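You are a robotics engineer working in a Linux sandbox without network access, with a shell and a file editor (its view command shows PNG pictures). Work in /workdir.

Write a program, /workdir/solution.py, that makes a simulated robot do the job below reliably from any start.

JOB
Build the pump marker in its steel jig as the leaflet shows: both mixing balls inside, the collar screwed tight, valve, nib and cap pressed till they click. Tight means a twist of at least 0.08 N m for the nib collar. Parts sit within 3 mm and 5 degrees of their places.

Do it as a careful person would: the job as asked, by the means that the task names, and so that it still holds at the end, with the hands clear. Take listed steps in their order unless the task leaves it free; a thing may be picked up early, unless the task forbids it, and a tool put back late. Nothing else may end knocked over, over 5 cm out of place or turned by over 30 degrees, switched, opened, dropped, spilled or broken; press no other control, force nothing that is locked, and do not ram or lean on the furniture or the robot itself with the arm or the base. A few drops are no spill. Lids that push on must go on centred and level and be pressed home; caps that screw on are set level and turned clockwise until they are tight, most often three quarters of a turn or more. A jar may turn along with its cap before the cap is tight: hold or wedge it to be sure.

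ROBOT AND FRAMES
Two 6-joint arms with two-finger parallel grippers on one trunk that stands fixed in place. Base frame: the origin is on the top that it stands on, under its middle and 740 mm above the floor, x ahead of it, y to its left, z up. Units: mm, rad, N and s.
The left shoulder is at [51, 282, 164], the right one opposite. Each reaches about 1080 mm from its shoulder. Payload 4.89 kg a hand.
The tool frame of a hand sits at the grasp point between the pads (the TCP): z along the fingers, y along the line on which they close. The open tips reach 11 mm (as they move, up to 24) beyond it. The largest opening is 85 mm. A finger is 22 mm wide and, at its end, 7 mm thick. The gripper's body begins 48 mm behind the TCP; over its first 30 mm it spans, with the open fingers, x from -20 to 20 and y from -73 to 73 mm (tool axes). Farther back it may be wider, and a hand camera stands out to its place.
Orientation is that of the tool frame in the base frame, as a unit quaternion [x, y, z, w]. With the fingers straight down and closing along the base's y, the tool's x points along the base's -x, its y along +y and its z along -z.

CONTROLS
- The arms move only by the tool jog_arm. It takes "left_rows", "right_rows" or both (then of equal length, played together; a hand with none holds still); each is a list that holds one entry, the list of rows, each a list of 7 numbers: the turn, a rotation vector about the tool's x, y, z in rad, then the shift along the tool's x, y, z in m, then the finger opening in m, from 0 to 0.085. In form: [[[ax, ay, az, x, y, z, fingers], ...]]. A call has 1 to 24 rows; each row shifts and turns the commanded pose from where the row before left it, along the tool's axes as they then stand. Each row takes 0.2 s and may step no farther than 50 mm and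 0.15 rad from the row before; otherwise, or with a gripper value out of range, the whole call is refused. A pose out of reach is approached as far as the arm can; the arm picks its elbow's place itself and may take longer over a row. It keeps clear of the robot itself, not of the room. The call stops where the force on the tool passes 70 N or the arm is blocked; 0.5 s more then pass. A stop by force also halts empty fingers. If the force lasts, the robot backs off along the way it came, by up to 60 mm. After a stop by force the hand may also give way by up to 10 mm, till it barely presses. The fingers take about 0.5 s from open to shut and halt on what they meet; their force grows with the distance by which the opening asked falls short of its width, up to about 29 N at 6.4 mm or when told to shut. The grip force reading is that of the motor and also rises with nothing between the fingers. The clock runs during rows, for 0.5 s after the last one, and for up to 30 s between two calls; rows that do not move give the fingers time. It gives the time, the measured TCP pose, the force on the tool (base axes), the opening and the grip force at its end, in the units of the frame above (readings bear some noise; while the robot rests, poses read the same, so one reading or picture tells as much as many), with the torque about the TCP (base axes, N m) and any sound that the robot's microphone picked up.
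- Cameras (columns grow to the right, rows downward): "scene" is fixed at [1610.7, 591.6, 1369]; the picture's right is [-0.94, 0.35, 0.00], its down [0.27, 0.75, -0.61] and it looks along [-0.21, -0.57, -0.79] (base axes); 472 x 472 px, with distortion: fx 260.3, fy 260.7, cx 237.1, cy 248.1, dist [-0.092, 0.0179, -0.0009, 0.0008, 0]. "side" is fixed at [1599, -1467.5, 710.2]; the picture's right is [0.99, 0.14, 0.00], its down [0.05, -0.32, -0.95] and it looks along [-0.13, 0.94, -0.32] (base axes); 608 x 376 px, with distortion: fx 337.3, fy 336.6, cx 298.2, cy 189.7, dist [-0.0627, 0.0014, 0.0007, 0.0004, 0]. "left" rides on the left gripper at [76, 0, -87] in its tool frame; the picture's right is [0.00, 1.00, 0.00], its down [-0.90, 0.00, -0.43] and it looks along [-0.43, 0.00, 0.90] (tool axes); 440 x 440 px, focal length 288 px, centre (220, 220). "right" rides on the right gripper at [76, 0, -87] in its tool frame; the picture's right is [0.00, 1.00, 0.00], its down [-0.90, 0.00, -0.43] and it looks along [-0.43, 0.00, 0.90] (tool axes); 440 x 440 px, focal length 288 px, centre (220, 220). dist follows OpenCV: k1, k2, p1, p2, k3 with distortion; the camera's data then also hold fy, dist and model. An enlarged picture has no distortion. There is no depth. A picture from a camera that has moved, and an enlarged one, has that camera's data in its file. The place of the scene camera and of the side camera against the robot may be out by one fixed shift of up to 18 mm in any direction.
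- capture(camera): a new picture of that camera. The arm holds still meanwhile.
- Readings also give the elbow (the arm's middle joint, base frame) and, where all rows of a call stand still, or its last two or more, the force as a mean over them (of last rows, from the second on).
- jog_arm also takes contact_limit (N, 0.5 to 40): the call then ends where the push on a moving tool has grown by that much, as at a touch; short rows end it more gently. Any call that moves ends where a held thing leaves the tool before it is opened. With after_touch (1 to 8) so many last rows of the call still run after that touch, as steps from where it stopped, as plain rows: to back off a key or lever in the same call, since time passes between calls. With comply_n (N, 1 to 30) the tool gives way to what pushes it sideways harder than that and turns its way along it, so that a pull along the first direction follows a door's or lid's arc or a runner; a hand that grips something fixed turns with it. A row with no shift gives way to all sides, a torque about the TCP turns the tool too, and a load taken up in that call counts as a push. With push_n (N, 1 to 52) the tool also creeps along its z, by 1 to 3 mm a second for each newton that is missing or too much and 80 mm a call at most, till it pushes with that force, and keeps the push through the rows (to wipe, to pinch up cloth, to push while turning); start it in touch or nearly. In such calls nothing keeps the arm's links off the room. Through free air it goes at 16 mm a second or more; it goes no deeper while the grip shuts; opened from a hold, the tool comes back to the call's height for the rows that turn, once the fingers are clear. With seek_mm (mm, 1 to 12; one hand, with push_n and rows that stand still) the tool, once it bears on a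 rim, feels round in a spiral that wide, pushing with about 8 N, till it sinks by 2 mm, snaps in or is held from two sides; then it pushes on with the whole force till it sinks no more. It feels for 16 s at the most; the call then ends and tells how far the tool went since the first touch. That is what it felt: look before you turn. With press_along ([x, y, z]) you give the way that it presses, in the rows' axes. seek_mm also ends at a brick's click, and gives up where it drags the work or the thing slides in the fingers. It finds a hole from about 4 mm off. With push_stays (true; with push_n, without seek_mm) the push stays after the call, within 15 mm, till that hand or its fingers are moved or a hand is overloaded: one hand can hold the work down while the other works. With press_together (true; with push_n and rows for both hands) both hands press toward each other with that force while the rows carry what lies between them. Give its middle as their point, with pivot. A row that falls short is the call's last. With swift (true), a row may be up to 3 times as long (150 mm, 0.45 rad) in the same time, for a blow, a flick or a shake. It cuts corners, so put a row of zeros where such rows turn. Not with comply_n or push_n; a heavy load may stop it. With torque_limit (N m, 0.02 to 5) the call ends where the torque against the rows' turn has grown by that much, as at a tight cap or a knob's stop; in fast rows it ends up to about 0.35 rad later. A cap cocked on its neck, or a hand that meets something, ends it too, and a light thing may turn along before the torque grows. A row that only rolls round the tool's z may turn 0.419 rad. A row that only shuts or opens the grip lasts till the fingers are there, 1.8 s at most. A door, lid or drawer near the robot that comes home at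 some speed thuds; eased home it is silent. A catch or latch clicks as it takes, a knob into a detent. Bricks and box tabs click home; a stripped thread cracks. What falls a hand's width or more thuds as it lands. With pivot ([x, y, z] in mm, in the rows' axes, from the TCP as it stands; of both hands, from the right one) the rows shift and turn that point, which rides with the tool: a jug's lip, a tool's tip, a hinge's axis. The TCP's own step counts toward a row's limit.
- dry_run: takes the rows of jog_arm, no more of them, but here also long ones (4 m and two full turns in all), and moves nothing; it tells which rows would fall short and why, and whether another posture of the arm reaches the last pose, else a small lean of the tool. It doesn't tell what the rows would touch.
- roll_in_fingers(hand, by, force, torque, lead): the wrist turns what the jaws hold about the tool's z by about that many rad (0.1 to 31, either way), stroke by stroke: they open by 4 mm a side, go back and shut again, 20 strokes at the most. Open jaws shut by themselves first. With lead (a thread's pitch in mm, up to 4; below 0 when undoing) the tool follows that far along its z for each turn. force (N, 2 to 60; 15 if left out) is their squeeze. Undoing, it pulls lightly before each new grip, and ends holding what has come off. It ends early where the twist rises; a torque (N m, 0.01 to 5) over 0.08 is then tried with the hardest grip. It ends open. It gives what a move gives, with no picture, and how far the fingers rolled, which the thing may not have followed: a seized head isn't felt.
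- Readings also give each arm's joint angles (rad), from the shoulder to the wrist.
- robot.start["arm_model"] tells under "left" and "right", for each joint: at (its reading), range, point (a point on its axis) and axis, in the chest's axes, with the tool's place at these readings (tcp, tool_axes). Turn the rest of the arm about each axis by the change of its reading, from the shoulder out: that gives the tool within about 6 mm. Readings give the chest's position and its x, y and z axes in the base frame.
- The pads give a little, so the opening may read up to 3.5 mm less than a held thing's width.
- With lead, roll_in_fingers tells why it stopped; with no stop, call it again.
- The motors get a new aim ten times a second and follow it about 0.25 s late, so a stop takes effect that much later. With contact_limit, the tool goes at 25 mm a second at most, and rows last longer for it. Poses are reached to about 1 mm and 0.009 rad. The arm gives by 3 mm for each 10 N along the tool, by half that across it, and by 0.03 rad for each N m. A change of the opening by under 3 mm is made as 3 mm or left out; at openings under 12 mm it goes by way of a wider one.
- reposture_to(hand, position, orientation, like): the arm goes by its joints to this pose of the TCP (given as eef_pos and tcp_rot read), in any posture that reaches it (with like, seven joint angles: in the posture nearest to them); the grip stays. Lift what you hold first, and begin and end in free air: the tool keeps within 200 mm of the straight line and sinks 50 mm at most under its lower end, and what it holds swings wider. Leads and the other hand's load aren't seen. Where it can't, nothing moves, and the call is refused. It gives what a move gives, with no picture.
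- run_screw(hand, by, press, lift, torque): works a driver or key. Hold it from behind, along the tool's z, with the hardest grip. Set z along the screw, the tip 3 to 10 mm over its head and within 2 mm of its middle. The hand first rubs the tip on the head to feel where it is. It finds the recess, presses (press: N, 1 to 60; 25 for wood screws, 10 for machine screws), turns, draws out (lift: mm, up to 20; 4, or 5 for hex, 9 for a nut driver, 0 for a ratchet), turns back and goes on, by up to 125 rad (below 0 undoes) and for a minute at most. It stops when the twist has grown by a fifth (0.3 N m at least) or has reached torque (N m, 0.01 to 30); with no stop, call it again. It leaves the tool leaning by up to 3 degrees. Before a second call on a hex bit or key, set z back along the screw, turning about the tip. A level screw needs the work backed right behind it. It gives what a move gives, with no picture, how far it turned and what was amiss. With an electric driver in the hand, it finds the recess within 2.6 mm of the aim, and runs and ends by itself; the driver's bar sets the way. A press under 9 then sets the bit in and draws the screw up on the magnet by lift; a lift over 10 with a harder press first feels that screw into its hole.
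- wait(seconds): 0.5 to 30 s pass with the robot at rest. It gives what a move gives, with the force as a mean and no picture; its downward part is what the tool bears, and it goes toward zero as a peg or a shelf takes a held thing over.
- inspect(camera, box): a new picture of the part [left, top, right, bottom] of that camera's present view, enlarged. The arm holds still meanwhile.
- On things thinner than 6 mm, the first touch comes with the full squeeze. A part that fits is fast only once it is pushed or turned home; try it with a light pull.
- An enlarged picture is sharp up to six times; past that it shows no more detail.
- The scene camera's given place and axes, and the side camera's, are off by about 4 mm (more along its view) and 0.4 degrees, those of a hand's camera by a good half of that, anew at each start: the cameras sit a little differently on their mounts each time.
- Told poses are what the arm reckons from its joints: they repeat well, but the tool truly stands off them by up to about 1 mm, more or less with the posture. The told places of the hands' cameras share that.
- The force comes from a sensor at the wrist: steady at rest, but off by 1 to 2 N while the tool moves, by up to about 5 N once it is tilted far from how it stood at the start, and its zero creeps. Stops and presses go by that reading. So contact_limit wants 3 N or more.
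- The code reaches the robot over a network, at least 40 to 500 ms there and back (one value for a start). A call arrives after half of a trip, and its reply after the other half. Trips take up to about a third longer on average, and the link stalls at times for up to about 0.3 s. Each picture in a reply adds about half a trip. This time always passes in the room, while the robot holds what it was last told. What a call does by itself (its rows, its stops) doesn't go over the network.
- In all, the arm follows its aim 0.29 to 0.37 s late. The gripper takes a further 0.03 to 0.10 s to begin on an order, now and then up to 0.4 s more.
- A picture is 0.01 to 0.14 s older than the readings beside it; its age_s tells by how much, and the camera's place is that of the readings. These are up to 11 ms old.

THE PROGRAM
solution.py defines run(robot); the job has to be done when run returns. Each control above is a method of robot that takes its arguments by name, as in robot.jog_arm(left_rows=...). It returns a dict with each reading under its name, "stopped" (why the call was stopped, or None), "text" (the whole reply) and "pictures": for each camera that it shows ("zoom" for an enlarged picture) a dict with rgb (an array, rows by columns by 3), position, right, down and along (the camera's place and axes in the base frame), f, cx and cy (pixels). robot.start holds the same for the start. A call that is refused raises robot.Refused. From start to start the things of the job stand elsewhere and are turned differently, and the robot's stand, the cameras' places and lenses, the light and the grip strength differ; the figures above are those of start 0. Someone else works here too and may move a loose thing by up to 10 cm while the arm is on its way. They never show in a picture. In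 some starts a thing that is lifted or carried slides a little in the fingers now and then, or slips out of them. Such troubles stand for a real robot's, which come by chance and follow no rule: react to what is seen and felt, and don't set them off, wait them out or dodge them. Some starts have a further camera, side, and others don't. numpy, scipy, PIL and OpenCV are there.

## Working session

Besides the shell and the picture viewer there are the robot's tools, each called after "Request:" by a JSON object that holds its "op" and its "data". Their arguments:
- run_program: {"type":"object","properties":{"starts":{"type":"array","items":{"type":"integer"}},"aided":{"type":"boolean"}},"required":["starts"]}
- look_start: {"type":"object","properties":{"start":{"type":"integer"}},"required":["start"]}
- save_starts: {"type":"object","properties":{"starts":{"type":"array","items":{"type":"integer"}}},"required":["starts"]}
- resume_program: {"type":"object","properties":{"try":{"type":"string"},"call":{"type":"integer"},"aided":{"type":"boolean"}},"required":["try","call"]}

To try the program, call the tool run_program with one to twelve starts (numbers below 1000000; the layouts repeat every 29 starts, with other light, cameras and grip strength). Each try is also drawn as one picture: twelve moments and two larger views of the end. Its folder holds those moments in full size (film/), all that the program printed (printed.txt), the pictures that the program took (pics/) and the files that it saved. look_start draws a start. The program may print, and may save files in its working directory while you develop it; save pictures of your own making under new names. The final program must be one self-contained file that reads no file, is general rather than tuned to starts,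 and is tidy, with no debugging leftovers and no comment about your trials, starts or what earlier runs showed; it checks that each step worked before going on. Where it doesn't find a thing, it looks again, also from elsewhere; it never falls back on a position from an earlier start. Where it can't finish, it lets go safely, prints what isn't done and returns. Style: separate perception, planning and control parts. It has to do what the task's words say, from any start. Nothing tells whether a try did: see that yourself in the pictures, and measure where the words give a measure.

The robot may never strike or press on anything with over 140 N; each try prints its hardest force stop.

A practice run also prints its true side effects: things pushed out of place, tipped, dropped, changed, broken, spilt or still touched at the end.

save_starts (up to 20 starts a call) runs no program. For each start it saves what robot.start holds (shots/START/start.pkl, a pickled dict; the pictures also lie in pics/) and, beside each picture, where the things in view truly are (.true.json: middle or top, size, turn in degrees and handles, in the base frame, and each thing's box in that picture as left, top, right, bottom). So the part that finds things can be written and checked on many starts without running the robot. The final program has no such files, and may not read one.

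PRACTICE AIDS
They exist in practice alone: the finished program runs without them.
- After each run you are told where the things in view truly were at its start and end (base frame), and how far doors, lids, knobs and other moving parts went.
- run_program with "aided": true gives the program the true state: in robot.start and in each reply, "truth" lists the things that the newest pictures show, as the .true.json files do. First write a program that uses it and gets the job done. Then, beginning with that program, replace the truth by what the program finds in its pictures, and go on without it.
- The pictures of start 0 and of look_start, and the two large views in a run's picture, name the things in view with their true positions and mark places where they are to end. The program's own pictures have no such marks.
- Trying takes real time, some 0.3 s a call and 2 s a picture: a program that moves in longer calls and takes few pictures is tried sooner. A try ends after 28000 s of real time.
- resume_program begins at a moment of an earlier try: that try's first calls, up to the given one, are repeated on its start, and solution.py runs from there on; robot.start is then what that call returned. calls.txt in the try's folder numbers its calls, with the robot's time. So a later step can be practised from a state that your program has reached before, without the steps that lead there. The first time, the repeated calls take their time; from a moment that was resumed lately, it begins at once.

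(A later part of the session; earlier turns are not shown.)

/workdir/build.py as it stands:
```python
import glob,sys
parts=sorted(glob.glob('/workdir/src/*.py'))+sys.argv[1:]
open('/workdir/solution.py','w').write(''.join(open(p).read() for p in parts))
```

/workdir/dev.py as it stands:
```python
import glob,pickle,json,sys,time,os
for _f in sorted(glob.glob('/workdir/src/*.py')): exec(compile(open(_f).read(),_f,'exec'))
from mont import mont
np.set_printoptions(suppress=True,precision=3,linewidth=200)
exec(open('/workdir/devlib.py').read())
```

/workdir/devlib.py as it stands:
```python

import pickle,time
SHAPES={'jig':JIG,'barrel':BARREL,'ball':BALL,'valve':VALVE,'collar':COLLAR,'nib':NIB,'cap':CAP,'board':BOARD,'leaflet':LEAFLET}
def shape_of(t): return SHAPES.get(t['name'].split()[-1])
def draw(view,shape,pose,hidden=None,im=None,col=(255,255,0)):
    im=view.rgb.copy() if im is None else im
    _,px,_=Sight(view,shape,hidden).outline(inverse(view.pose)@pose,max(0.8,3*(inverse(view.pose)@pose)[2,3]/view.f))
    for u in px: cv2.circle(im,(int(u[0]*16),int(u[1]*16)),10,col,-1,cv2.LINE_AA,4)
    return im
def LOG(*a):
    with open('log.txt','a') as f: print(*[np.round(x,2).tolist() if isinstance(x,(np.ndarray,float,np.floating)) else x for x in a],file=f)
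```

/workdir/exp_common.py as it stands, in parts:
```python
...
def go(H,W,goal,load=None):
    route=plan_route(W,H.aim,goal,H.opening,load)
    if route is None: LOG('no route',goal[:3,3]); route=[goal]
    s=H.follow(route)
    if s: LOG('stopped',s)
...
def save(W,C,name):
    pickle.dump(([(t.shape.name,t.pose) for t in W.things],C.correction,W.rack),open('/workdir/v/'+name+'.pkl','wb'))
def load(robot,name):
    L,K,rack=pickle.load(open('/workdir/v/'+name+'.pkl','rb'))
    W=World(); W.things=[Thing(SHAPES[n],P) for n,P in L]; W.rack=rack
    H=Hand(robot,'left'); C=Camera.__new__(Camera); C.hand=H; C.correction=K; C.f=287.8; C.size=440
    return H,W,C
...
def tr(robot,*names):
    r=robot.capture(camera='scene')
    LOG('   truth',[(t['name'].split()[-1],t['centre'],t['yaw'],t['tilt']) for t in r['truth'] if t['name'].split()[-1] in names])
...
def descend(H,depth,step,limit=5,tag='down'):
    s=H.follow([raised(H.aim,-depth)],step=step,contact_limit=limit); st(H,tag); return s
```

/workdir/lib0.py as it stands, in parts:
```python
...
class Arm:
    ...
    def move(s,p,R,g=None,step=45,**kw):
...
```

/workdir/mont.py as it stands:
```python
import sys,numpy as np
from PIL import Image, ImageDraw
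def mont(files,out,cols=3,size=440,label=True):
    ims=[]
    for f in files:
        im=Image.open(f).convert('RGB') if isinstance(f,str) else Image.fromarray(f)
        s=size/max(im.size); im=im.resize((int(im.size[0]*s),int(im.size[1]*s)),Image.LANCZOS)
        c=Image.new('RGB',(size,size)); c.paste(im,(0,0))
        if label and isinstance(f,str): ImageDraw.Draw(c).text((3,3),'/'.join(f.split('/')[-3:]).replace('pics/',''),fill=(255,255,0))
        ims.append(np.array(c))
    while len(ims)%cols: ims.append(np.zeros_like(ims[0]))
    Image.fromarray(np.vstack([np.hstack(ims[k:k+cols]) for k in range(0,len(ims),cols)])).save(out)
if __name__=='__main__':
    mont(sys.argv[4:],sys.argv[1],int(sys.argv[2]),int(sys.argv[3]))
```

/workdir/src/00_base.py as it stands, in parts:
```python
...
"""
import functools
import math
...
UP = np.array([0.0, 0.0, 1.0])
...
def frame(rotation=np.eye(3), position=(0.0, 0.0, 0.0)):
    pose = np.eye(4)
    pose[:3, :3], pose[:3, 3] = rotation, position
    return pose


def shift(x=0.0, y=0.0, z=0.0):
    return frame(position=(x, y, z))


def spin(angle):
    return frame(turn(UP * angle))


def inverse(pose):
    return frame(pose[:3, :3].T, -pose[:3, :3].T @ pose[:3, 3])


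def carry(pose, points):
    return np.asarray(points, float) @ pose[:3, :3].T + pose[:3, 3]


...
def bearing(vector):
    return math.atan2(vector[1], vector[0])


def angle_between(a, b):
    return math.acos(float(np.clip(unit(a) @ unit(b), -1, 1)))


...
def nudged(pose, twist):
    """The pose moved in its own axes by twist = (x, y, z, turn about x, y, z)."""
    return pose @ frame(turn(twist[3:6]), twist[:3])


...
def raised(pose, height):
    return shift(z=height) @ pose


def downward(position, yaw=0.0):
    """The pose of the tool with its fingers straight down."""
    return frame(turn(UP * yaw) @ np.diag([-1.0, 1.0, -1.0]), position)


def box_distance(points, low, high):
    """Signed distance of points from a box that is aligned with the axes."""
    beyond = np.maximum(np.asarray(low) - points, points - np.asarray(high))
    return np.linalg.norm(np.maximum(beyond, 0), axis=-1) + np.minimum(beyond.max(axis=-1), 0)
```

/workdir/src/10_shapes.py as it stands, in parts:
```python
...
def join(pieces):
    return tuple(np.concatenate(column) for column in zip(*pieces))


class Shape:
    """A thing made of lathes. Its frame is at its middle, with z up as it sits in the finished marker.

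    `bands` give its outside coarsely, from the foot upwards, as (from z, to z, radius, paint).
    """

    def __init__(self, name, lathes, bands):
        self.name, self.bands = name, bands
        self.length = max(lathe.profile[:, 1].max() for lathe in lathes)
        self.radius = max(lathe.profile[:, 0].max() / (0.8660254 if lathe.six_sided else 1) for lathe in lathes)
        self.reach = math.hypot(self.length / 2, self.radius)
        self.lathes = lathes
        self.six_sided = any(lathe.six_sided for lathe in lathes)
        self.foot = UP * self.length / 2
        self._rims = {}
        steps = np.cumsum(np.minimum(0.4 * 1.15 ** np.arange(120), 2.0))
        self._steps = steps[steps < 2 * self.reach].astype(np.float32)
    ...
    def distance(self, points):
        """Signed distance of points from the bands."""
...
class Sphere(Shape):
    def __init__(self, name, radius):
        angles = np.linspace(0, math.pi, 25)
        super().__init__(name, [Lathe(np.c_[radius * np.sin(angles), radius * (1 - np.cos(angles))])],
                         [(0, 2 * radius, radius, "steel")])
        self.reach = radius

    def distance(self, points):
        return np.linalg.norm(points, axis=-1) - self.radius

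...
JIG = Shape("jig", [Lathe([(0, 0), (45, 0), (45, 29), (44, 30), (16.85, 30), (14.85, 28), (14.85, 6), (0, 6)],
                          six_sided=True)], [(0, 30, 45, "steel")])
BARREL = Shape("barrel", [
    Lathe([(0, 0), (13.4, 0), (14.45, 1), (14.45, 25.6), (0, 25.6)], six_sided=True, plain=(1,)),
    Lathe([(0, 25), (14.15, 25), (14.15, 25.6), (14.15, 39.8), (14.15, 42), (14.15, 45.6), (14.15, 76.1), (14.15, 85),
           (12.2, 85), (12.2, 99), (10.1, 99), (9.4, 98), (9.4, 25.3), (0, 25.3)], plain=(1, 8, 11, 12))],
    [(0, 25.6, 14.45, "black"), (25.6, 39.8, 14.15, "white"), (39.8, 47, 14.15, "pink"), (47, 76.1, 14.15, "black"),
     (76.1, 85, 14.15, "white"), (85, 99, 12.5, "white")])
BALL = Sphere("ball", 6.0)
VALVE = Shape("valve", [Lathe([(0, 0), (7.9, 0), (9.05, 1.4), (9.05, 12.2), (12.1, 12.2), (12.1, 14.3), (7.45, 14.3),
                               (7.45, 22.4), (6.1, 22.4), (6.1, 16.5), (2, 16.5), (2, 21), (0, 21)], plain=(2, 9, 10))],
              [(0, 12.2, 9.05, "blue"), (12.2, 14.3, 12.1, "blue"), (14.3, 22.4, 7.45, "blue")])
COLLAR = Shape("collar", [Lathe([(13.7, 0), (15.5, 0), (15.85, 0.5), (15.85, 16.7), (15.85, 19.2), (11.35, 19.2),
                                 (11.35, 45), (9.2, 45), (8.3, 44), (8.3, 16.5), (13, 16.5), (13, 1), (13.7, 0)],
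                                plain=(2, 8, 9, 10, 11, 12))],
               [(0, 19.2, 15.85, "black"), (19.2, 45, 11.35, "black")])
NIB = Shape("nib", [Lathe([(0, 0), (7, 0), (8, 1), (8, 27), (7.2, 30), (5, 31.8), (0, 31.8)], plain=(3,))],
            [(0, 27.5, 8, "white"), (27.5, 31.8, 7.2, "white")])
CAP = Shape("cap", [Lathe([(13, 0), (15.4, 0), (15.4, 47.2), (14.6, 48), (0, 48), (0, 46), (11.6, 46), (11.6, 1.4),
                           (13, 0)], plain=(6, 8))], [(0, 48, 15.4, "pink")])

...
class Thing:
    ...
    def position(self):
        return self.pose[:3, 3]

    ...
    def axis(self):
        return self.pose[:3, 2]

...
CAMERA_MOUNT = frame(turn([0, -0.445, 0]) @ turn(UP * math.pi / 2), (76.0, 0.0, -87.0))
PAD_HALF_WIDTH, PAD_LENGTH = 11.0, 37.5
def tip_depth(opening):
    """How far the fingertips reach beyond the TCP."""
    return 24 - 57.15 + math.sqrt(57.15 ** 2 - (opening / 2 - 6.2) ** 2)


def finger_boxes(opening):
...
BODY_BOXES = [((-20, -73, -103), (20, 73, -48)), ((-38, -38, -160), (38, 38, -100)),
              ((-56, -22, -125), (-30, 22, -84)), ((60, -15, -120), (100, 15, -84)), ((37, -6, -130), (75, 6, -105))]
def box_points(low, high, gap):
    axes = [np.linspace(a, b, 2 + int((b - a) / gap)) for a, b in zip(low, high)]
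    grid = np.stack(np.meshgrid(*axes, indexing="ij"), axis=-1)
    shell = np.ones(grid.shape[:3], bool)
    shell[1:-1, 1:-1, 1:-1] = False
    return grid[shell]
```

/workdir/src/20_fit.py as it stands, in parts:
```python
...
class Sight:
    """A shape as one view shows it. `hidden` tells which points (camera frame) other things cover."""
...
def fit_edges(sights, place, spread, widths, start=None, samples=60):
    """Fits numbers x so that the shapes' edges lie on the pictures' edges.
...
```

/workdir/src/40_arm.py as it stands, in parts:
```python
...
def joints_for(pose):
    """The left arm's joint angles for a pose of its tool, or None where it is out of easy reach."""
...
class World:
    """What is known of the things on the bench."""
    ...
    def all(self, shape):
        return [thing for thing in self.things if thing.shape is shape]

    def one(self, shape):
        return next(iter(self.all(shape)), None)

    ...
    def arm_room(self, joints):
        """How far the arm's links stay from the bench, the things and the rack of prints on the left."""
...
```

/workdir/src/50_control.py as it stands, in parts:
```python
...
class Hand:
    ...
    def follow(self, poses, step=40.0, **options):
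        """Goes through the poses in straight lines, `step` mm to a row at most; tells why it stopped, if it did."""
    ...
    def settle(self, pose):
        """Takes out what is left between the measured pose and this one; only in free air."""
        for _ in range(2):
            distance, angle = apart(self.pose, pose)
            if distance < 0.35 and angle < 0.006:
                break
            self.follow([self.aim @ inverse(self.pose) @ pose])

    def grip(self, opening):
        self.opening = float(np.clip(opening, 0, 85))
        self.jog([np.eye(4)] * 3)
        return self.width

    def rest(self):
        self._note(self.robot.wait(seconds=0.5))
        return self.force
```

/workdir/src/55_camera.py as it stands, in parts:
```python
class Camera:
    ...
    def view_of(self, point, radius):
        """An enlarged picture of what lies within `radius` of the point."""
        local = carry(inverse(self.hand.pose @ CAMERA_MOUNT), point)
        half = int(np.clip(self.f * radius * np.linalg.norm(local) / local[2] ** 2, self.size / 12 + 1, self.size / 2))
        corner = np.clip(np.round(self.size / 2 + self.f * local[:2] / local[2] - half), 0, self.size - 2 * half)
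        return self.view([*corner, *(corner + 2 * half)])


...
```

Request:
{"op": "resume_program", "data": {"try": "016_start0", "call": 57, "aided": true}}

```text
start 0: the program ran to its end; ended at 227 s after 102 calls; force stops 0; side effects: none; picture: runs/017_start0/film.png
truly, at the start (base frame, mm): steel marker jig middle [483.0, -121.0, 15.0], turned -45.0 degrees; marker barrel middle [493.0, 222.0, 58.0], turned 8.0 degrees; mixing ball middle [407.0, 201.0, 14.0], turned -125.0 degrees; mixing ball middle [487.0, 60.0, 14.0], turned -26.0 degrees; pump valve middle [465.0, 108.0, 19.0], turned 4.0 degrees; nib collar middle [388.0, 111.0, 23.0], turned -36.0 degrees; felt nib middle [513.0, 145.0, 16.0], turned 20.0 degrees; pump marker cap middle [400.0, 14.0, 16.0], turned -35.0 degrees; marker parts board middle [456.0, 140.0, 8.0], turned 89.0 degrees
truly, at the end (base frame, mm): steel marker jig middle [483.0, -121.0, 15.0], turned -44.0 degrees; marker barrel middle [483.0, -121.0, 56.0], turned 15.0 degrees; mixing ball middle [483.0, -125.0, 16.0], turned -134.0 degrees; mixing ball middle [487.0, 60.0, 14.0], turned -14.0 degrees; pump valve middle [467.0, 109.0, 19.0], turned 11.0 degrees; nib collar middle [390.0, 107.0, 23.0], turned 42.0 degrees; felt nib middle [514.0, 138.0, 16.0], turned 20.0 degrees; pump marker cap middle [438.0, -21.0, 16.0], turned 143.0 degrees; pump marker leaflet middle [200.0, -62.0, 133.0], turned 97.0 degrees; marker parts board middle [458.0, 133.0, 8.0], turned 89.0 degrees
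```

```bash
cd /workdir && D=$(ls -d runs/*|tail -1); cat $D/log.txt; tail -1 $D/calls.txt | cut -c1-200; python3 mont.py v/a.png 4 330 $D/[hoi]*.png
```

```text
room 32.0
at [492.2, 222.6, 96.6] F [-0.5, 0.1, -0.5] T [-0.01, -0.07, 0.0] w 40.0 0.0 ["left joints allow a turn about the tool's z of: [3.142, -2.793]"]
gripped [492.1, 222.7, 96.7] F [-0.3, -0.1, 0.3] T [0.01, -0.02, 0.0] w 27.5 28.9 ["left joints allow a turn about the tool's z of: [3.142, -2.793]"]
lifted [492.1, 222.6, 157.1] F [-1.1, -0.3, -1.0] T [0.05, -0.14, -0.01] w 27.5 29.2 ["left joints allow a turn about the tool's z of: [3.142, -2.793]"]
over [481.0, -120.1, 134.3] F [-0.6, 0.8, -1.4] T [-0.13, -0.06, 0.01] w 27.5 29.3 ["left joints allow a turn about the tool's z of: [3.84, -2.094]"]
down [481.4, -120.2, 94.8] F [-0.5, -0.7, -0.4] T [0.1, -0.05, 0.0] w 27.5 28.9 ["left joints allow a turn about the tool's z of: [3.84, -2.094]", "stopped in row 16 (left hand): the force on the tool changed by as much as was asked; the commanded pose now lies on the row's line, as far along as the tool got"]
barrel foot 6.1
   truth [('jig', [483.0, -121.0, 15.0], -45.0, 0), ('barrel', [483.0, -121.0, 56.0], 16.0, 0)]
room 2.2
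at [405.6, 200.9, 34.4] F [-0.6, 0.9, -0.7] T [-0.12, -0.07, 0.0] w 23.5 0.0 ["left joints allow a turn about the tool's z of: [3.142, -2.793]"]
gripped [405.9, 201.8, 34.5] F [-1.0, 0.8, -0.4] T [-0.12, -0.16, 0.01] w 12.0 28.9 ["left joints allow a turn about the tool's z of: [3.142, -2.793]"]
lifted [405.8, 201.0, 94.1] F [-0.7, -1.0, -1.0] T [0.13, -0.1, -0.02] w 12.0 28.8 ["left joints allow a turn about the tool's z of: [3.142, -2.793]"]
ball at [481.6, -120.9, 131.0] F [-0.4, 0.5, -0.7] T [-0.06, -0.05, 0.0] w 12.0 28.9 ["left joints allow a turn about the tool's z of: [3.665, -2.269]"]
ball released [481.5, -120.9, 131.0] F [-0.2, 0.4, -0.9] T [-0.05, -0.01, 0.0] w 20.5 0.2 ["left joints allow a turn about the tool's z of: [3.665, -2.269]", 'heard: thud']
   truth [('ball', [482.0, -120.0, 16.0], -125.0, 4), ('ball', [487.0, 60.0, 14.0], -26.0, 0)]
room 0.0
at [486.1, 60.7, 36.9] F [-6.5, 7.3, 24.5] T [0.43, -0.18, 0.12] w 26.5 5.6 ["left joints allow a turn about the tool's z of: [3.491, -2.618]"]
gripped [487.6, 60.0, 38.4] F [-2.8, 5.2, 26.0] T [0.12, -0.31, 0.03] w 10.8 28.8 ["left joints allow a turn about the tool's z of: [3.491, -2.618]"]
lifted [484.9, 60.0, 65.4] F [-0.8, 0.4, -1.6] T [-0.07, -0.1, -0.01] w 0.0 23.0 ["left joints allow a turn about the tool's z of: [3.491, -2.618]", 'stopped in row 3 (left hand): the held thing left the tool; the commanded pose is now the measured one']
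ball at [484.1, -121.0, 134.8] F [-1.1, 0.7, -0.8] T [-0.09, -0.16, 0.0] w 0.0 23.2 ["left joints allow a turn about the tool's z of: [3.665, -2.269]"]
ball released [484.1, -120.9, 134.7] F [-0.9, 0.6, -0.5] T [-0.09, -0.13, 0.0] w 20.0 0.1 ["left joints allow a turn about the tool's z of: [3.665, -2.269]"]
   truth [('ball', [482.0, -120.0, 16.0], -125.0, 4), ('ball', [487.0, 60.0, 14.0], -14.0, 53)]
room 15.63
at [464.4, 111.2, 45.0] F [-2.6, -0.3, 18.5] T [0.13, -0.15, 0.02] w 31.2 7.3 ["left joints allow a turn about the tool's z of: [3.316, -2.618]"]
gripped [464.1, 112.7, 45.3] F [-2.7, 5.5, 18.0] T [0.17, 0.03, 0.02] w 20.0 20.0 ["left joints allow a turn about the tool's z of: [3.316, -2.618]"]
lifted [462.4, 111.4, 79.0] F [-1.4, 0.4, -0.7] T [-0.03, -0.18, 0.0] w 0.0 22.9 ["left joints allow a turn about the tool's z of: [3.316, -2.618]", 'stopped in row 3 (left hand): the held thing left the tool; the commanded pose is now the measured one']
down [482.5, -115.4, 128.4] F [-1.1, 1.1, 2.2] T [-0.07, -0.11, 0.0] w 0.0 24.1 ["left joints allow a turn about the tool's z of: [3.665, -2.269]"]
valve foot 91.11
rest [482.4, -115.5, 128.4] F [-1.0, 1.4, 2.5] T [-0.11, -0.1, 0.0] w 0.0 23.4 []
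   truth [('barrel', [483.0, -121.0, 56.0], 16.0, 0), ('valve', [467.0, 109.0, 19.0], 11.0, 0)]
shut [482.4, -115.4, 157.2] F [-0.5, 0.6, -1.7] T [-0.08, -0.05, -0.02] w 0.0 23.3 ["left joints allow a turn about the tool's z of: [3.665, -2.269]"]
down [482.6, -114.4, 128.3] F [-1.4, -0.4, 0.4] T [0.08, -0.16, -0.01] w 0.0 23.5 ["left joints allow a turn about the tool's z of: [3.665, -2.269]", "stopped in row 16 (left hand): the force on the tool changed by as much as was asked; the commanded pose now lies on the row's line, as far along as the tool got"]
tip 104.64
press [482.6, -114.5, 128.3] F [-1.3, -0.4, 2.3] T [0.11, -0.12, -0.01] w 0.0 23.4 ["left joints allow a turn about the tool's z of: [3.665, -2.269]"]
press [482.6, -114.5, 128.2] F [-1.7, 0.5, 4.5] T [0.03, -0.14, -0.01] w 0.0 23.1 ["left joints allow a turn about the tool's z of: [3.665, -2.269]"]
press [482.7, -114.5, 128.2] F [-2.1, 0.8, 6.7] T [0.02, -0.14, -0.01] w 0.0 19.5 ["left joints allow a turn about the tool's z of: [3.665, -2.269]"]
press [482.8, -114.6, 128.2] F [-2.2, 1.0, 8.9] T [0.06, -0.08, -0.02] w 0.0 18.6 ["left joints allow a turn about the tool's z of: [3.665, -2.269]"]
press [482.6, -114.5, 128.2] F [-0.2, 0.0, 10.9] T [0.09, -0.1, -0.01] w 0.0 18.7 ["left joints allow a turn about the tool's z of: [3.665, -2.269]"]
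press [482.8, -114.6, 128.2] F [-2.8, 1.1, 13.0] T [0.14, -0.07, -0.02] w 0.0 18.8 ["left joints allow a turn about the tool's z of: [3.665, -2.269]"]
press [482.7, -114.6, 128.1] F [-1.2, 0.6, 14.3] T [0.12, -0.07, -0.01] w 0.0 19.0 ["left joints allow a turn about the tool's z of: [3.665, -2.269]"]
press [482.7, -114.6, 128.1] F [-1.1, 1.0, 16.9] T [0.08, -0.1, -0.01] w 0.0 18.8 ["left joints allow a turn about the tool's z of: [3.665, -2.269]"]
press [482.7, -114.6, 128.1] F [-1.3, 0.8, 18.6] T [0.16, -0.08, 0.0] w 0.0 19.0 ["left joints allow a turn about the tool's z of: [3.665, -2.269]"]
press [482.7, -114.6, 128.1] F [-1.7, 1.7, 21.2] T [0.14, -0.02, -0.01] w 0.0 19.3 ["left joints allow a turn about the tool's z of: [3.665, -2.269]"]
press [482.7, -114.7, 128.1] F [-1.6, 2.0, 22.5] T [0.07, -0.02, -0.01] w 0.0 19.2 ["left joints allow a turn about the tool's z of: [3.665, -2.269]"]
press [482.7, -114.7, 128.1] F [-2.9, 3.1, 25.5] T [0.12, -0.02, -0.01] w 0.0 18.7 ["left joints allow a turn about the tool's z of: [3.665, -2.269]"]
press [482.7, -114.8, 128.1] F [-3.0, 3.3, 27.6] T [0.15, -0.01, -0.02] w 0.0 19.2 ["left joints allow a turn about the tool's z of: [3.665, -2.269]"]
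press [482.7, -114.8, 128.0] F [-3.3, 3.2, 29.4] T [0.18, 0.04, -0.01] w 0.0 18.1 ["left joints allow a turn about the tool's z of: [3.665, -2.269]"]
press [482.7, -114.8, 128.0] F [-4.0, 3.5, 31.6] T [0.18, -0.02, -0.02] w 0.0 18.7 ["left joints allow a turn about the tool's z of: [3.665, -2.269]"]
press [482.7, -114.8, 128.0] F [-4.1, 4.4, 34.2] T [0.18, 0.06, -0.02] w 0.0 19.6 ["left joints allow a turn about the tool's z of: [3.665, -2.269]"]
   truth [('jig', [483.0, -121.0, 15.0], -44.0, 0), ('barrel', [483.0, -121.0, 56.0], 15.0, 0), ('valve', [467.0, 109.0, 19.0], 11.0, 0)]
159 226.7 s capture
```

View /workdir/v/a.png

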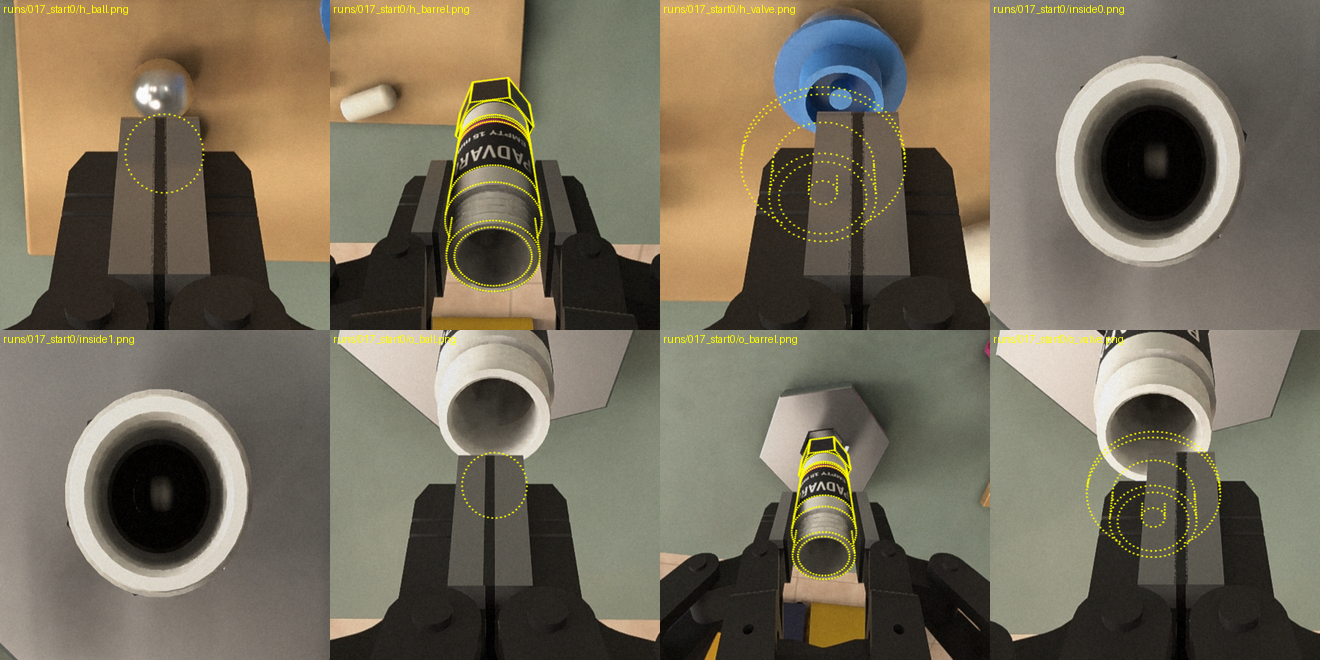

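```bash
cd /workdir && ls runs/017_start0/*.png
```

```text
runs/017_start0/film.png
runs/017_start0/h_ball.png
runs/017_start0/h_barrel.png
runs/017_start0/h_valve.png
runs/017_start0/inside0.png
runs/017_start0/inside1.png
runs/017_start0/o_ball.png
runs/017_start0/o_barrel.png
runs/017_start0/o_valve.png
```

```bash
cd /workdir && python3 - <<'E'
p='/workdir/src/10_shapes.py'
s=open(p).read()
s=s.replace('''    `bands` give its outside coarsely, from the foot upwards, as (from z, to z, radius, paint).
    """

    def __init__(self, name, lathes, bands):
        self.name, self.bands = name, bands
''','''    `bands` give its outside coarsely, from the foot upwards, as (from z, to z, radius, paint). `holds` are the
    walls that the fingers may take, as (from z, to z, radius), and `rests` the tilts at which it can lie or stand.
    """

    def __init__(self, name, lathes, bands, holds=(), rests=(0,)):
        self.name, self.bands, self.holds, self.rests = name, bands, holds, np.radians(rests)
''')
s=s.replace('''[(0, 2 * radius, radius, "steel")])''','''[(0, 2 * radius, radius, "steel")], holds=[(radius - 0.3, radius + 0.3, radius)])''')
s=s.replace('''(76.1, 85, 14.15, "white"), (85, 99, 12.5, "white")])''','''(76.1, 85, 14.15, "white"), (85, 99, 12.5, "white")], holds=[(26.5, 85, 14.15)], rests=(0, 90))''')
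s=s.replace('''(14.3, 22.4, 7.45, "blue")])''','''(14.3, 22.4, 7.45, "blue")],
              holds=[(1.4, 12.2, 9.05), (12.2, 14.3, 12.1), (14.3, 22.4, 7.45)], rests=(0, 74, 118, 180))''')
s=s.replace('''(19.2, 45, 11.35, "black")])''','''(19.2, 45, 11.35, "black")],
               holds=[(0.5, 19.2, 15.85), (19.2, 45, 11.35)], rests=(0, 100, 180))''')
s=s.replace('''(27.5, 31.8, 7.2, "white")])''','''(27.5, 31.8, 7.2, "white")], holds=[(1, 27, 8)], rests=(0, 90))''')
s=s.replace('''[(0, 48, 15.4, "pink")])''','''[(0, 48, 15.4, "pink")], holds=[(0, 47, 15.4)], rests=(0, 90, 180))''')
open(p,'w').write(s)
E
cat > src/45_grasp.py <<'E'


LEAST_GAP = 1.0
LEAST_PLAY = 7.0
APPROACH = 90.0


@dataclass
class Goal:
    """Where a part is to come to rest, and from how far above that it may be let go."""
    pose: np.ndarray
    early: float = 0.0


@dataclass
class Move:
    """A pose of the tool at which it takes or leaves a part, and how far the fingers are open there."""
    pose: np.ndarray
    opening: float
    width: float


@functools.lru_cache(maxsize=None)
def grips_at(shape, slant):
    """Ways to hold a shape with the fingers closing along its y axis and pointing `slant` off its -z axis.

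    Gives the tool's axes in the shape's frame and, for each of its holds, the width, the places of the TCP and
    what each costs: the longer and the farther inside the pads the line of contact is, the less.
    """
    along = np.array([-math.sin(slant), 0, -math.cos(slant)])
    axes = np.column_stack([np.cross([0, 1, 0], along), [0, 1, 0], along])
    step = max(1.0, shape.length / 30)
    tips = np.stack(np.meshgrid(np.arange(-16, 10, 1.25), [0.0], np.arange(-8, shape.length + 10, step)), -1).reshape(-1, 3)

    def inside(points):
        local = (points[None] - tips[:, None]) @ axes
        return np.minimum(np.minimum(-local[..., 2], PAD_LENGTH + local[..., 2]), PAD_HALF_WIDTH - np.abs(local[..., 0]))

    grips = []
    for low, high, radius in shape.holds:
        heights = np.arange(low + 0.25, high, 0.5)
        depth = inside(np.outer(heights, UP))
        touching, deepest = depth > 0.7, depth.max(axis=1)
        good = deepest > 2.2
        for bottom, top, wider, _ in shape.bands:
            if wider > radius + 0.1:
                half = math.sqrt(wider ** 2 - radius ** 2) + (6 if shape.six_sided else 0)
                good &= inside(box_points((-half, 0, bottom), (half, 0, top), 1.5)).max(axis=1) < -0.8
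        lever = np.abs(touching @ heights / np.maximum(touching.sum(axis=1), 1) - shape.length / 2)
        costs = -0.12 * np.minimum(0.5 * touching.sum(axis=1), 18) - 0.5 * np.minimum(deepest, 7) + 0.01 * lever
        grips.append((2 * radius, tips[good] - shape.foot - along * tip_depth(2 * radius), costs[good]))
    return axes, grips


@functools.lru_cache(maxsize=None)
def fingertip_points(width):
    """A few points on the fingertips (tool frame), both shut on this width and opened just enough to let go."""
    points = []
    for opening in (width, width + LEAST_PLAY):
        tip = tip_depth(opening)
        points += [(x, side * (opening / 2 + out), tip - back) for side in (-1, 1) for out in (0, 7)
                   for x, back in ((-11, 0), (-5.5, 0), (0, 0), (5.5, 0), (11, 0), (-11, 7), (11, 7))]
    return np.array(points)


def fingertip_gaps(world, axes, places, width, ignore=()):
    """The gap round the fingertips for many places of the TCP at once."""
    return world.distance(places[:, None] + fingertip_points(width) @ axes.T, ignore).min(axis=1)


def awkwardness(world, pose):
    """What a pose of the tool costs for its tilt and the arm's posture; None where the arm can't take it."""
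    joints = joints_for(pose)
    if joints is None or world.arm_room(joints) < 12:
        return None
    return (0.8 * angle_between(pose[:3, 2], -UP) ** 2 + 6 * pose[2, 1] ** 2 + 1.5 * math.cos(joints[4]) ** 2
            + 0.1 * abs(joints[5]) + 0.5 * max(-pose[2, 0], 0))


def widest_opening(world, poses, width, ignore=()):
    """The widest useful opening that leaves room at all of these poses, or None."""
    def room(opening):
        return min(world.room(pose, opening, ignore) for pose in poses)

    least = room(width + LEAST_PLAY)
    if least < LEAST_GAP:
        return None
    return next((width + play for play in (18, 12) if room(width + play) >= min(least, 4) - 0.2), width + LEAST_PLAY)


def plan_release(world, shape, held, width, goals, ignore=()):
    """The handiest Move that leaves a held part (its pose in the tool's frame) at one of the goals, or None."""
    spins = np.arange(6) * math.pi / 3 if shape.six_sided else np.arange(24) * math.pi / 12 - bearing(inverse(held)[:3, 1])
    options = [(awkwardness(world, pose), pose, goal.early) for goal in goals for angle in spins
               for pose in [goal.pose @ spin(angle) @ inverse(held)] if pose[2, 2] < 0.2]
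    for _, pose, early in sorted((option for option in options if option[0] is not None), key=lambda o: o[0])[:8]:
        for height in np.arange(0, early + 0.1, 1.0):
            at = raised(pose, height)
            if world.room(at, width, ignore) >= LEAST_GAP:
                ways = [at, raised(at, 15), raised(at, 45), at @ shift(z=-20), at @ shift(z=-50)]
                opening = widest_opening(world, ways, width, ignore)
                if opening is not None:
                    return Move(at, opening, width)
    return None


def grasp_options(world, part, goals):
    """Yields (cost, kind, tool pose, width) for the best few grasps from each direction."""
    shape, others = part.shape, [part]
    uppermost = bearing(part.pose[2, :3]) if abs(part.axis[2]) < 0.99 else 0.0
    for slant in np.radians(np.arange(0, 181, 15)):
        axes, grips = grips_at(shape, slant)
        for width, places, costs in grips:
            late = np.full(len(places), np.inf)
            for goal, angle in [(goal, angle) for goal in goals for angle in (0, math.pi)]:
                end = goal.pose @ spin(angle)
                if (end[:3, :3] @ axes)[2, 2] < 0.1:
                    for height in np.linspace(goal.early, 0, 4):
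                        gaps = fingertip_gaps(world, end[:3, :3] @ axes, carry(raised(end, height), places), width, others)
                        cost = 0.3 * height + 0.5 * angle_between((end[:3, :3] @ axes)[:, 2], -UP) ** 2
                        late = np.where(gaps >= LEAST_GAP + 0.3, np.minimum(late, cost + 0.3 * np.maximum(3 - gaps, 0)), late)
            places, costs = places[np.isfinite(late)], (costs + late)[np.isfinite(late)]
            for angle in uppermost + np.arange(24) * math.pi / 12 if len(places) else ():
                start = part.pose @ spin(angle)
                turned = start[:3, :3] @ axes
                if turned[2, 2] > -0.45 or abs(turned[2, 1]) > 0.55:
                    continue
                gaps = fingertip_gaps(world, turned, carry(start, places), width, others)
                total = np.where(gaps >= LEAST_GAP + 0.3, costs + 0.7 * np.maximum(2.5 - gaps, 0), np.inf)
                for k in [k for k in np.argsort(total)[:3] if np.isfinite(total[k])]:
                    for camera_up in (False, True):
                        pose = frame(turned, carry(start, places[k])) @ spin(math.pi * camera_up)
                        extra = awkwardness(world, pose)
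                        if extra is not None:
                            view = 0.0 if camera_up == (slant <= math.pi / 2) else 0.8 * math.sin(slant)
                            yield total[k] + extra + view, (slant, camera_up, width), pose, width


def plan_grasp(world, part, goals):
    """The best Move that takes the part so that it can be left at one of the goals, or None."""
    found, failures = [], collections.Counter()
    for cost, kind, pose, width in sorted(grasp_options(world, part, goals), key=lambda option: option[0]):
        if len(found) >= 12 or (found and cost > min(found, key=lambda f: f[0])[0]):
            break
        if failures[kind] >= 3 or world.room(pose, width, [part]) < LEAST_GAP:
            continue
        ways = [pose @ shift(z=-back) for back in (0, 8, 20, 40, 65, APPROACH)]
        opening = widest_opening(world, ways, width)
        if opening is None or min(world.room(raised(pose, up), width, [part]) for up in (10, 30, 60)) < LEAST_GAP:
            continue
        if plan_release(world, part.shape, inverse(pose) @ part.pose, width, goals, [part]) is None:
            failures[kind] += 1
            continue
        aside = world.room(raised(pose, 5), width + LEAST_PLAY, [part])
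        found.append((cost + 0.3 * max(6 - aside, 0), Move(pose, opening, width)))
    return min(found, key=lambda f: f[0])[1] if found else None
E
sed -i 's/^import functools$/import collections\nimport functools/' src/00_base.py
cat > t.py <<'E'
exec(open('/workdir/dev.py').read())
L,K,rack=pickle.load(open('v/w0.pkl','rb'))
W=World(); W.things=[Thing(SHAPES[n],P) for n,P in L]; W.rack=rack
jig=W.one(JIG)
def seat(shape,foot): return jig.pose@shift(z=-15+foot+shape.length/2)
for shape,foot,early,end in ((BARREL,6,6,6),(BALL,101,6,10),(BALL,101,6,20),(VALVE,98,2,93),(COLLAR,97,3,91),(NIB,125,4,115),(CAP,118,8,110)):
    part=[t for t in W.all(shape) if np.linalg.norm(t.position[:2]-jig.position[:2])>5][0]
    t0=time.time(); goals=[Goal(seat(shape,foot),early)]
    m=plan_grasp(W,part,goals)
    if m is None: print(shape.name,'none',time.time()-t0); continue
    G=inverse(part.pose)@m.pose
    r=plan_release(W,shape,inverse(G),m.width,goals,[part])
    print(shape.name,'%.1fs'%(time.time()-t0),'w',m.width,m.opening,'slant',round(math.degrees(angle_between(G[:3,2],-UP))),'tilt',round(math.degrees(angle_between(m.pose[:3,2],-UP))),'tip',carry(G,[0,0,tip_depth(m.width)])+shape.foot,'q',joints_for(m.pose),joints_for(r.pose),'camz',r.pose[2,0].round(2),'early',(r.pose@inverse(G))[2,3]-goals[0].pose[2,3],r.opening)
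    part.pose=seat(shape,end)
E
python3 t.py
```

```text
barrel 9.2s w 28.3 46.3 slant 60 tilt 60 tip [-8.21  2.2  44.8 ] q [0.136 0.755 1.356 1.061 1.559 0.009] [0.367 0.661 1.747 2.16  0.542 1.284] camz 0.87 early 0.0 46.3
ball 0.9s w 12.0 30.0 slant 0 tilt 0 tip [-1.876  7.003  3.   ] q [ 0.232  0.123  2.353  2.476  1.571 -0.086] [ 0.712  0.543  1.432  1.976  1.571 -0.063] camz 0.0 early 3.0 30.0
ball 1.5s w 12.0 30.0 slant 0 tilt 0 tip [-4.243 -4.243  3.   ] q [0.466 0.393 1.971 2.364 1.571 0.78 ] [ 0.711  0.515  1.48   1.995  1.571 -0.065] camz 0.0 early 2.000000000000014 30.0
valve 1.9s w 14.9 32.9 slant 0 tilt 0 tip [ 4.114 -2.375 16.   ] q [ 0.391  0.293  2.076  2.372  1.568 -0.066] [ 0.712  0.531  1.432  1.964  1.571 -0.064] camz -0.0 early -1.4210854715202004e-14 32.9
collar 1.7s w 22.7 40.7 slant 60 tilt 39 tip [ 4.749 -0.088 31.   ] q [0.29  0.467 1.828 1.646 1.323 0.313] [ 0.551  0.535  2.153  3.68   1.155 -0.258] camz -0.87 early 0.0 40.7
nib 1.5s w 16 34 slant 90 tilt 0 tip [ 6.     0.004 24.86 ] q [ 0.272  0.331  2.072  2.408  1.564 -0.956] [0.338 0.913 1.117 0.459 0.437 0.   ] camz 1.0 early 0.0 34
cap 1.8s w 30.8 37.8 slant 75 tilt 15 tip [ 6.     0.005 22.4  ] q [0.489 0.336 2.089 2.394 1.318 1.447] [ 0.408  0.706  2.099  3.973  0.721 -0.31 ] camz -0.97 early 0.0 48.8
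```

```bash
cd /workdir && python3 - <<'E'
p='/workdir/src/45_grasp.py'
s=open(p).read()
a=s.index("    grips = []\n"); b=s.index("    return axes, grips")
s=s[:a]+'''    grips = []
    for low, high, radius in shape.holds:
        heights = np.arange(low + 0.25, high, 0.5)
        depth = inside(np.outer(heights, UP), tips)
        tips_here, depth = tips[depth.max(axis=1) > 2.2], depth[depth.max(axis=1) > 2.2]
        places = tips_here - shape.foot - along * tip_depth(2 * radius)
        skin = (shape.skin(10.0)[0][None] - places[:, None]) @ axes
        good = np.min([box_distance(skin, *box).min(axis=1) for box in BODY_BOXES[:1] + finger_boxes(2 * radius)[3::4]], axis=0) > 4
        for bottom, top, wider, _ in shape.bands:
            if wider > radius + 0.1:
                half = math.sqrt(wider ** 2 - radius ** 2) + (6 if shape.six_sided else 0)
                good &= inside(box_points((-half, 0, bottom), (half, 0, top), 1.5), tips_here).max(axis=1) < -0.8
        touching = depth > 0.7
        middle = touching @ heights / touching.sum(axis=1)
        off_centre = np.abs((np.outer(middle, UP) - tips_here) @ axes[:, 0])
        costs = (-0.12 * np.minimum(0.5 * touching.sum(axis=1), 18) - 0.5 * np.minimum(depth.max(axis=1), 7)
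                 + 0.01 * np.abs(middle - shape.length / 2) + 0.03 * off_centre)
        grips.append((2 * radius, places[good], costs[good]))
'''+s[b:]
s=s.replace('''    def inside(points):
        local = (points[None] - tips[:, None]) @ axes''','''    def inside(points, pad_tips):
        local = (points[None] - pad_tips[:, None]) @ axes''')
s=s.replace('''    step = max(1.0, shape.length / 30)
    tips = np.stack(np.meshgrid(np.arange(-16, 10, 1.25), [0.0], np.arange(-8, shape.length + 10, step)), -1).reshape(-1, 3)''','''    step = max(1.0, shape.length / 24)
    tips = np.stack(np.meshgrid(np.arange(-16, 10, 1.0), [0.0], np.arange(-8, shape.length + 10, step)), -1).reshape(-1, 3)''')
s=s.replace("costs + 0.7 * np.maximum(2.5 - gaps, 0)","costs + 0.4 * np.maximum(2.5 - gaps, 0)")
s=s.replace('''                    for camera_up in (False, True):
                        pose = frame(turned, carry(start, places[k])) @ spin(math.pi * camera_up)''','''                    for camera_under in (False, True):
                        pose = frame(turned, carry(start, places[k])) @ spin(math.pi * camera_under)''')
s=s.replace('''                            view = 0.0 if camera_up == (slant <= math.pi / 2) else 0.8 * math.sin(slant)
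                            yield total[k] + extra + view, (slant, camera_up, width), pose, width''','''                            view = 0.8 * math.sin(slant) * camera_under
                            yield total[k] + extra + view, (slant, camera_under, width), pose, width''')
s=s.replace("0.3 * height + 0.5 * angle","0.3 * height + 0.9 * angle")
open(p,'w').write(s)
E
python3 t.py
```

```text
barrel 1.5s w 28.3 46.3 slant 0 tilt 0 tip [ 0.     0.    62.125] q [0.144 0.129 2.131 2.258 1.573 0.022] [ 0.711  0.568  1.503  2.072  1.571 -0.326] camz 0.0 early 7.105427357601002e-15 46.3
ball 1.1s w 12.0 30.0 slant 0 tilt 0 tip [-0.  0.  2.] q [ 0.23   0.11   2.373  2.483  1.571 -0.087] [ 0.711  0.527  1.458  1.985  1.571 -0.064] camz 0.0 early 4.0 30.0
ball 1.0s w 12.0 30.0 slant 0 tilt 0 tip [-0.  0.  3.] q [0.458 0.399 1.962 2.36  1.571 1.296] [ 0.711  0.528  1.459  1.988  1.571 -0.064] camz 0.0 early 2.000000000000014 30.0
valve 2.3s w 14.9 32.9 slant 0 tilt 0 tip [-0.  0. 16.] q [ 0.39   0.284  2.089  2.376  1.568 -0.066] [ 0.711  0.521  1.449  1.97   1.571 -0.064] camz -0.0 early -1.4210854715202004e-14 32.9
collar 1.5s w 31.7 49.7 slant 45 tilt 54 tip [ 4.999 -0.093  5.125] q [0.276 0.578 1.734 1.397 1.262 0.23 ] [ 0.687  0.474  2.064  3.322  1.509 -0.062] camz -0.71 early 0.0 49.7
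nib 1.3s w 16 34 slant 90 tilt 0 tip [ 6.     0.004 25.125] q [ 0.271  0.331  2.072  2.408  1.564 -0.956] [0.338 0.913 1.117 0.459 0.437 0.   ] camz 1.0 early 0.0 34
cap 1.5s w 30.8 42.8 slant 60 tilt 30 tip [ 7.     0.006 20.   ] q [ 0.366  0.364  2.113  2.341  1.071 -1.848] [0.554 0.514 2.143 3.65  1.157 2.885] camz 0.87 early 0.0 48.8
```

```bash
cd /workdir && python3 - <<'E'
p='/workdir/src/45_grasp.py'
s=open(p).read()
s=s.replace('''    opening: float
    width: float

''','''    opening: float
    width: float
    cost: float = 0.0

''',1)
s=s.replace("for _, pose, early in sorted(","for cost, pose, early in sorted(").replace("return Move(at, opening, width)","return Move(at, opening, width, cost)")
s=s.replace("touching.sum(axis=1), 18) - 0.5 * np.minimum(depth.max(axis=1), 7)","touching.sum(axis=1), 16) - 0.5 * np.minimum(depth.max(axis=1), 5)")
s=s.replace("0.3 * height + 0.9 * angle","0.3 * height + 0.8 * angle")
s=s.replace('''        if plan_release(world, part.shape, inverse(pose) @ part.pose, width, goals, [part]) is None:
            failures[kind] += 1
            continue
        aside = world.room(raised(pose, 5), width + LEAST_PLAY, [part])
        found.append((cost + 0.3 * max(6 - aside, 0), Move(pose, opening, width)))
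    return min(found, key=lambda f: f[0])[1] if found else None''','''        release = plan_release(world, part.shape, inverse(pose) @ part.pose, width, goals, [part])
        tried[kind] += 1
        if release is not None:
            aside = world.room(raised(pose, 5), width + LEAST_PLAY, [part])
            leaving = release.cost - 0.8 * angle_between(release.pose[:3, 2], -UP) ** 2
            found.append(Move(pose, opening, width, cost + leaving + 0.3 * max(6 - aside, 0)))
    return min(found, key=lambda move: move.cost, default=None)''')
s=s.replace("found, failures = [], collections.Counter()","found, tried = [], collections.Counter()").replace("failures[kind] >= 3","tried[kind] >= 4")
s=s.replace("if len(found) >= 12 or (found and cost > min(found, key=lambda f: f[0])[0]):","if len(found) >= 20 or any(cost > move.cost for move in found):")
open(p,'w').write(s)
E
python3 t.py
cat >> exp_common.py <<'E'
def st(H,tag=''):
    t=H.reply['text']; extra=[l[:110] for l in t.split('\n') if not l.startswith(('left','right_','chest','time'))]
    LOG(tag,H.pose[:3,3],'F',H.force,'T',H.torque,'w',H.width,H.reply['left_grasp_force'],extra)
def take(H,W,C,part,goals):
    m=plan_grasp(W,part,goals); H.grip(m.opening)
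    pre=m.pose@shift(z=-APPROACH); go(H,W,pre); H.settle(pre)
    v=C.view_of(part.position,part.shape.reach+10); T0=part.pose
    x,sh=fit_edges([Sight(v,part.shape)],lambda x:[inverse(v.pose)@shift(x[0],x[1],0)@T0],[2,2],[1.5,1,.6,.4,.2,.2])
    part.pose=shift(x[0],x[1],0)@T0; P=shift(x[0],x[1],0)@m.pose; LOG(part.shape.name,'pre-look',x,sh[0])
    H.follow([P@shift(z=-15)],step=20); H.settle(P@shift(z=-15)); H.follow([P],step=5,contact_limit=5); st(H,'at')
    H.grip(0); st(H,'gripped')
    held=inverse(H.pose)@part.pose; W.things.remove(part)
    H.follow([raised(H.aim,60)],step=15); st(H,'lifted')
    return held,m.width
def inhand(H,C,shape,held,name):
    v=C.view_of((H.pose@held)[:3,3],shape.reach+8); L=inverse(CAMERA_MOUNT@C.correction)
    x,sh=fit_edges([Sight(v,shape)],lambda x:[L@nudged(held,x)],[1,1,1,.03,.03,.03],[1.5,1,.6,.4,.2,.2],samples=100)
    new=nudged(held,x); LOG('inhand',x[:3],np.degrees(x[3:]),sh[0],'y',held[1,3],new[1,3])
    cv2.imwrite(name+'.png',draw(v,shape,v.told@inverse(CAMERA_MOUNT)@new)[...,::-1]); return new
def leave(H,W,C,part,held,width,goals,extra=10):
    shape=part.shape; load=carry(held,shape.skin()[0])
    r=plan_release(W,shape,held,width,goals); over=raised(r.pose,35)
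    go(H,W,over,load); H.settle(over)
    held=inhand(H,C,shape,held,'h_'+shape.name)
    B=W.one(BARREL) or W.one(JIG); v=C.view_of(goals[0].pose[:3,3]-UP*shape.length/2,45)
    cv2.imwrite('o_'+shape.name+'.png',draw(v,B.shape,B.pose)[...,::-1])
    r=plan_release(W,shape,held,width,goals)
    H.follow([raised(r.pose,20)]); H.settle(raised(r.pose,20))
    if extra is None: H.follow([r.pose],step=5)
    else: descend(H,20+extra,2,4)
    LOG(shape.name,'foot',(H.pose@held)[2,3]-shape.length/2)
    H.grip(r.opening); st(H,'released'); H.follow([H.aim@shift(z=-50)],step=15)
    part.pose=goals[0].pose; W.things.append(part)
def press(H,W,xy,top,n=26,fmax=55):
    H.grip(0); P=downward((*xy,top+24+15),-0.7); go(H,W,P); H.settle(P); H.rest(); st(H,'zero')
    descend(H,35,2,4); out=[]
    for i in range(n):
        H.follow([raised(H.aim,-1.5)]); h=[l for l in H.reply['text'].split('\n') if 'heard' in l or 'stopped' in l]
        out.append('%.1f/%.0f%s'%(H.pose[2,3]-tip_depth(0),H.force[2],h or ''))
        if H.force[2]>fmax: break
    LOG('press',' '.join(out)); H.follow([raised(H.aim,60)])
E
cat > exp2.py <<'E'
exec(open('/workdir/exp_common.py').read())
def run(robot):
    H,W,C=load(robot,'w0'); jig=W.one(JIG)
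    def seat(shape,foot): return jig.pose@shift(z=-15+foot+shape.length/2)
    for part,foot,early,extra in zip([W.one(BARREL)]+W.all(BALL)+[W.one(VALVE)],(6,101,101,98),(6,6,6,2),(8,None,None,10)):
        goals=[Goal(seat(part.shape,foot),early)]
        held,w=take(H,W,C,part,goals); leave(H,W,C,part,held,w,goals,extra); tr(robot,part.shape.name)
        if part.shape is BALL: W.things.remove(part)
    press(H,W,jig.position[:2],122); tr(robot,'valve','barrel','jig')
    part.pose=seat(VALVE,93); save(W,C,'w1')
E
python3 build.py exp2.py
```

```text
barrel 2.0s w 28.3 46.3 slant 0 tilt 0 tip [ 0.     0.    62.125] q [0.144 0.129 2.131 2.258 1.573 0.022] [ 0.711  0.568  1.503  2.072  1.571 -0.326] camz 0.0 early 7.105427357601002e-15 46.3
ball 1.2s w 12.0 30.0 slant 0 tilt 0 tip [-0.  0.  2.] q [ 0.23   0.11   2.373  2.483  1.571 -0.087] [ 0.711  0.527  1.458  1.985  1.571 -0.064] camz 0.0 early 4.0 30.0
ball 1.3s w 12.0 30.0 slant 0 tilt 0 tip [-0.  0.  3.] q [0.458 0.399 1.962 2.36  1.571 1.296] [ 0.711  0.528  1.459  1.988  1.571 -0.064] camz 0.0 early 2.000000000000014 30.0
valve 2.3s w 14.9 32.9 slant 0 tilt 0 tip [-0.  0. 16.] q [ 0.39   0.284  2.089  2.376  1.568 -0.066] [ 0.711  0.521  1.449  1.97   1.571 -0.064] camz -0.0 early -1.4210854715202004e-14 32.9
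collar 3.0s w 31.7 49.7 slant 45 tilt 54 tip [ 4.999 -0.093  5.125] q [0.276 0.578 1.734 1.397 1.262 0.23 ] [ 0.687  0.474  2.064  3.322  1.509 -0.062] camz -0.71 early 0.0 49.7
nib 2.0s w 16 34 slant 90 tilt 0 tip [ 5.     0.003 25.125] q [ 0.271  0.329  2.071  2.405  1.564 -0.956] [0.337 0.913 1.115 0.458 0.438 0.   ] camz 1.0 early 0.0 34
cap 2.7s w 30.8 42.8 slant 60 tilt 30 tip [ 7.     0.006 20.   ] q [ 0.366  0.364  2.113  2.341  1.071 -1.848] [0.554 0.514 2.143 3.65  1.157 2.885] camz 0.87 early 0.0 48.8
```

Request:
{"op": "resume_program", "data": {"try": "016_start0", "call": 57, "aided": true}}

```text
start 0: the program ran to its end; ended at 251 s after 119 calls; force stops 0; side effects: none; picture: runs/018_start0/film.png
truly, at the start (base frame, mm): steel marker jig middle [483.0, -121.0, 15.0], turned -45.0 degrees; marker barrel middle [493.0, 222.0, 58.0], turned 8.0 degrees; mixing ball middle [407.0, 201.0, 14.0], turned -125.0 degrees; mixing ball middle [487.0, 60.0, 14.0], turned -26.0 degrees; pump valve middle [465.0, 108.0, 19.0], turned 4.0 degrees; nib collar middle [388.0, 111.0, 23.0], turned -36.0 degrees; felt nib middle [513.0, 145.0, 16.0], turned 20.0 degrees; pump marker cap middle [400.0, 14.0, 16.0], turned -35.0 degrees; marker parts board middle [456.0, 140.0, 8.0], turned 89.0 degrees
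truly, at the end (base frame, mm): steel marker jig middle [483.0, -121.0, 15.0], turned -44.0 degrees; marker barrel middle [483.0, -121.0, 56.0], turned -44.0 degrees; mixing ball middle [480.0, -125.0, 22.0], turned -92.0 degrees; pump valve middle [482.0, 165.0, 19.0], turned 1.0 degrees; nib collar middle [388.0, 111.0, 23.0], turned -42.0 degrees; felt nib middle [512.0, 147.0, 16.0], turned 20.0 degrees; pump marker cap middle [398.0, 15.0, 16.0], turned -35.0 degrees; pump marker leaflet middle [200.0, -62.0, 133.0], turned 97.0 degrees; marker parts board middle [455.0, 141.0, 8.0], turned 89.0 degrees
```

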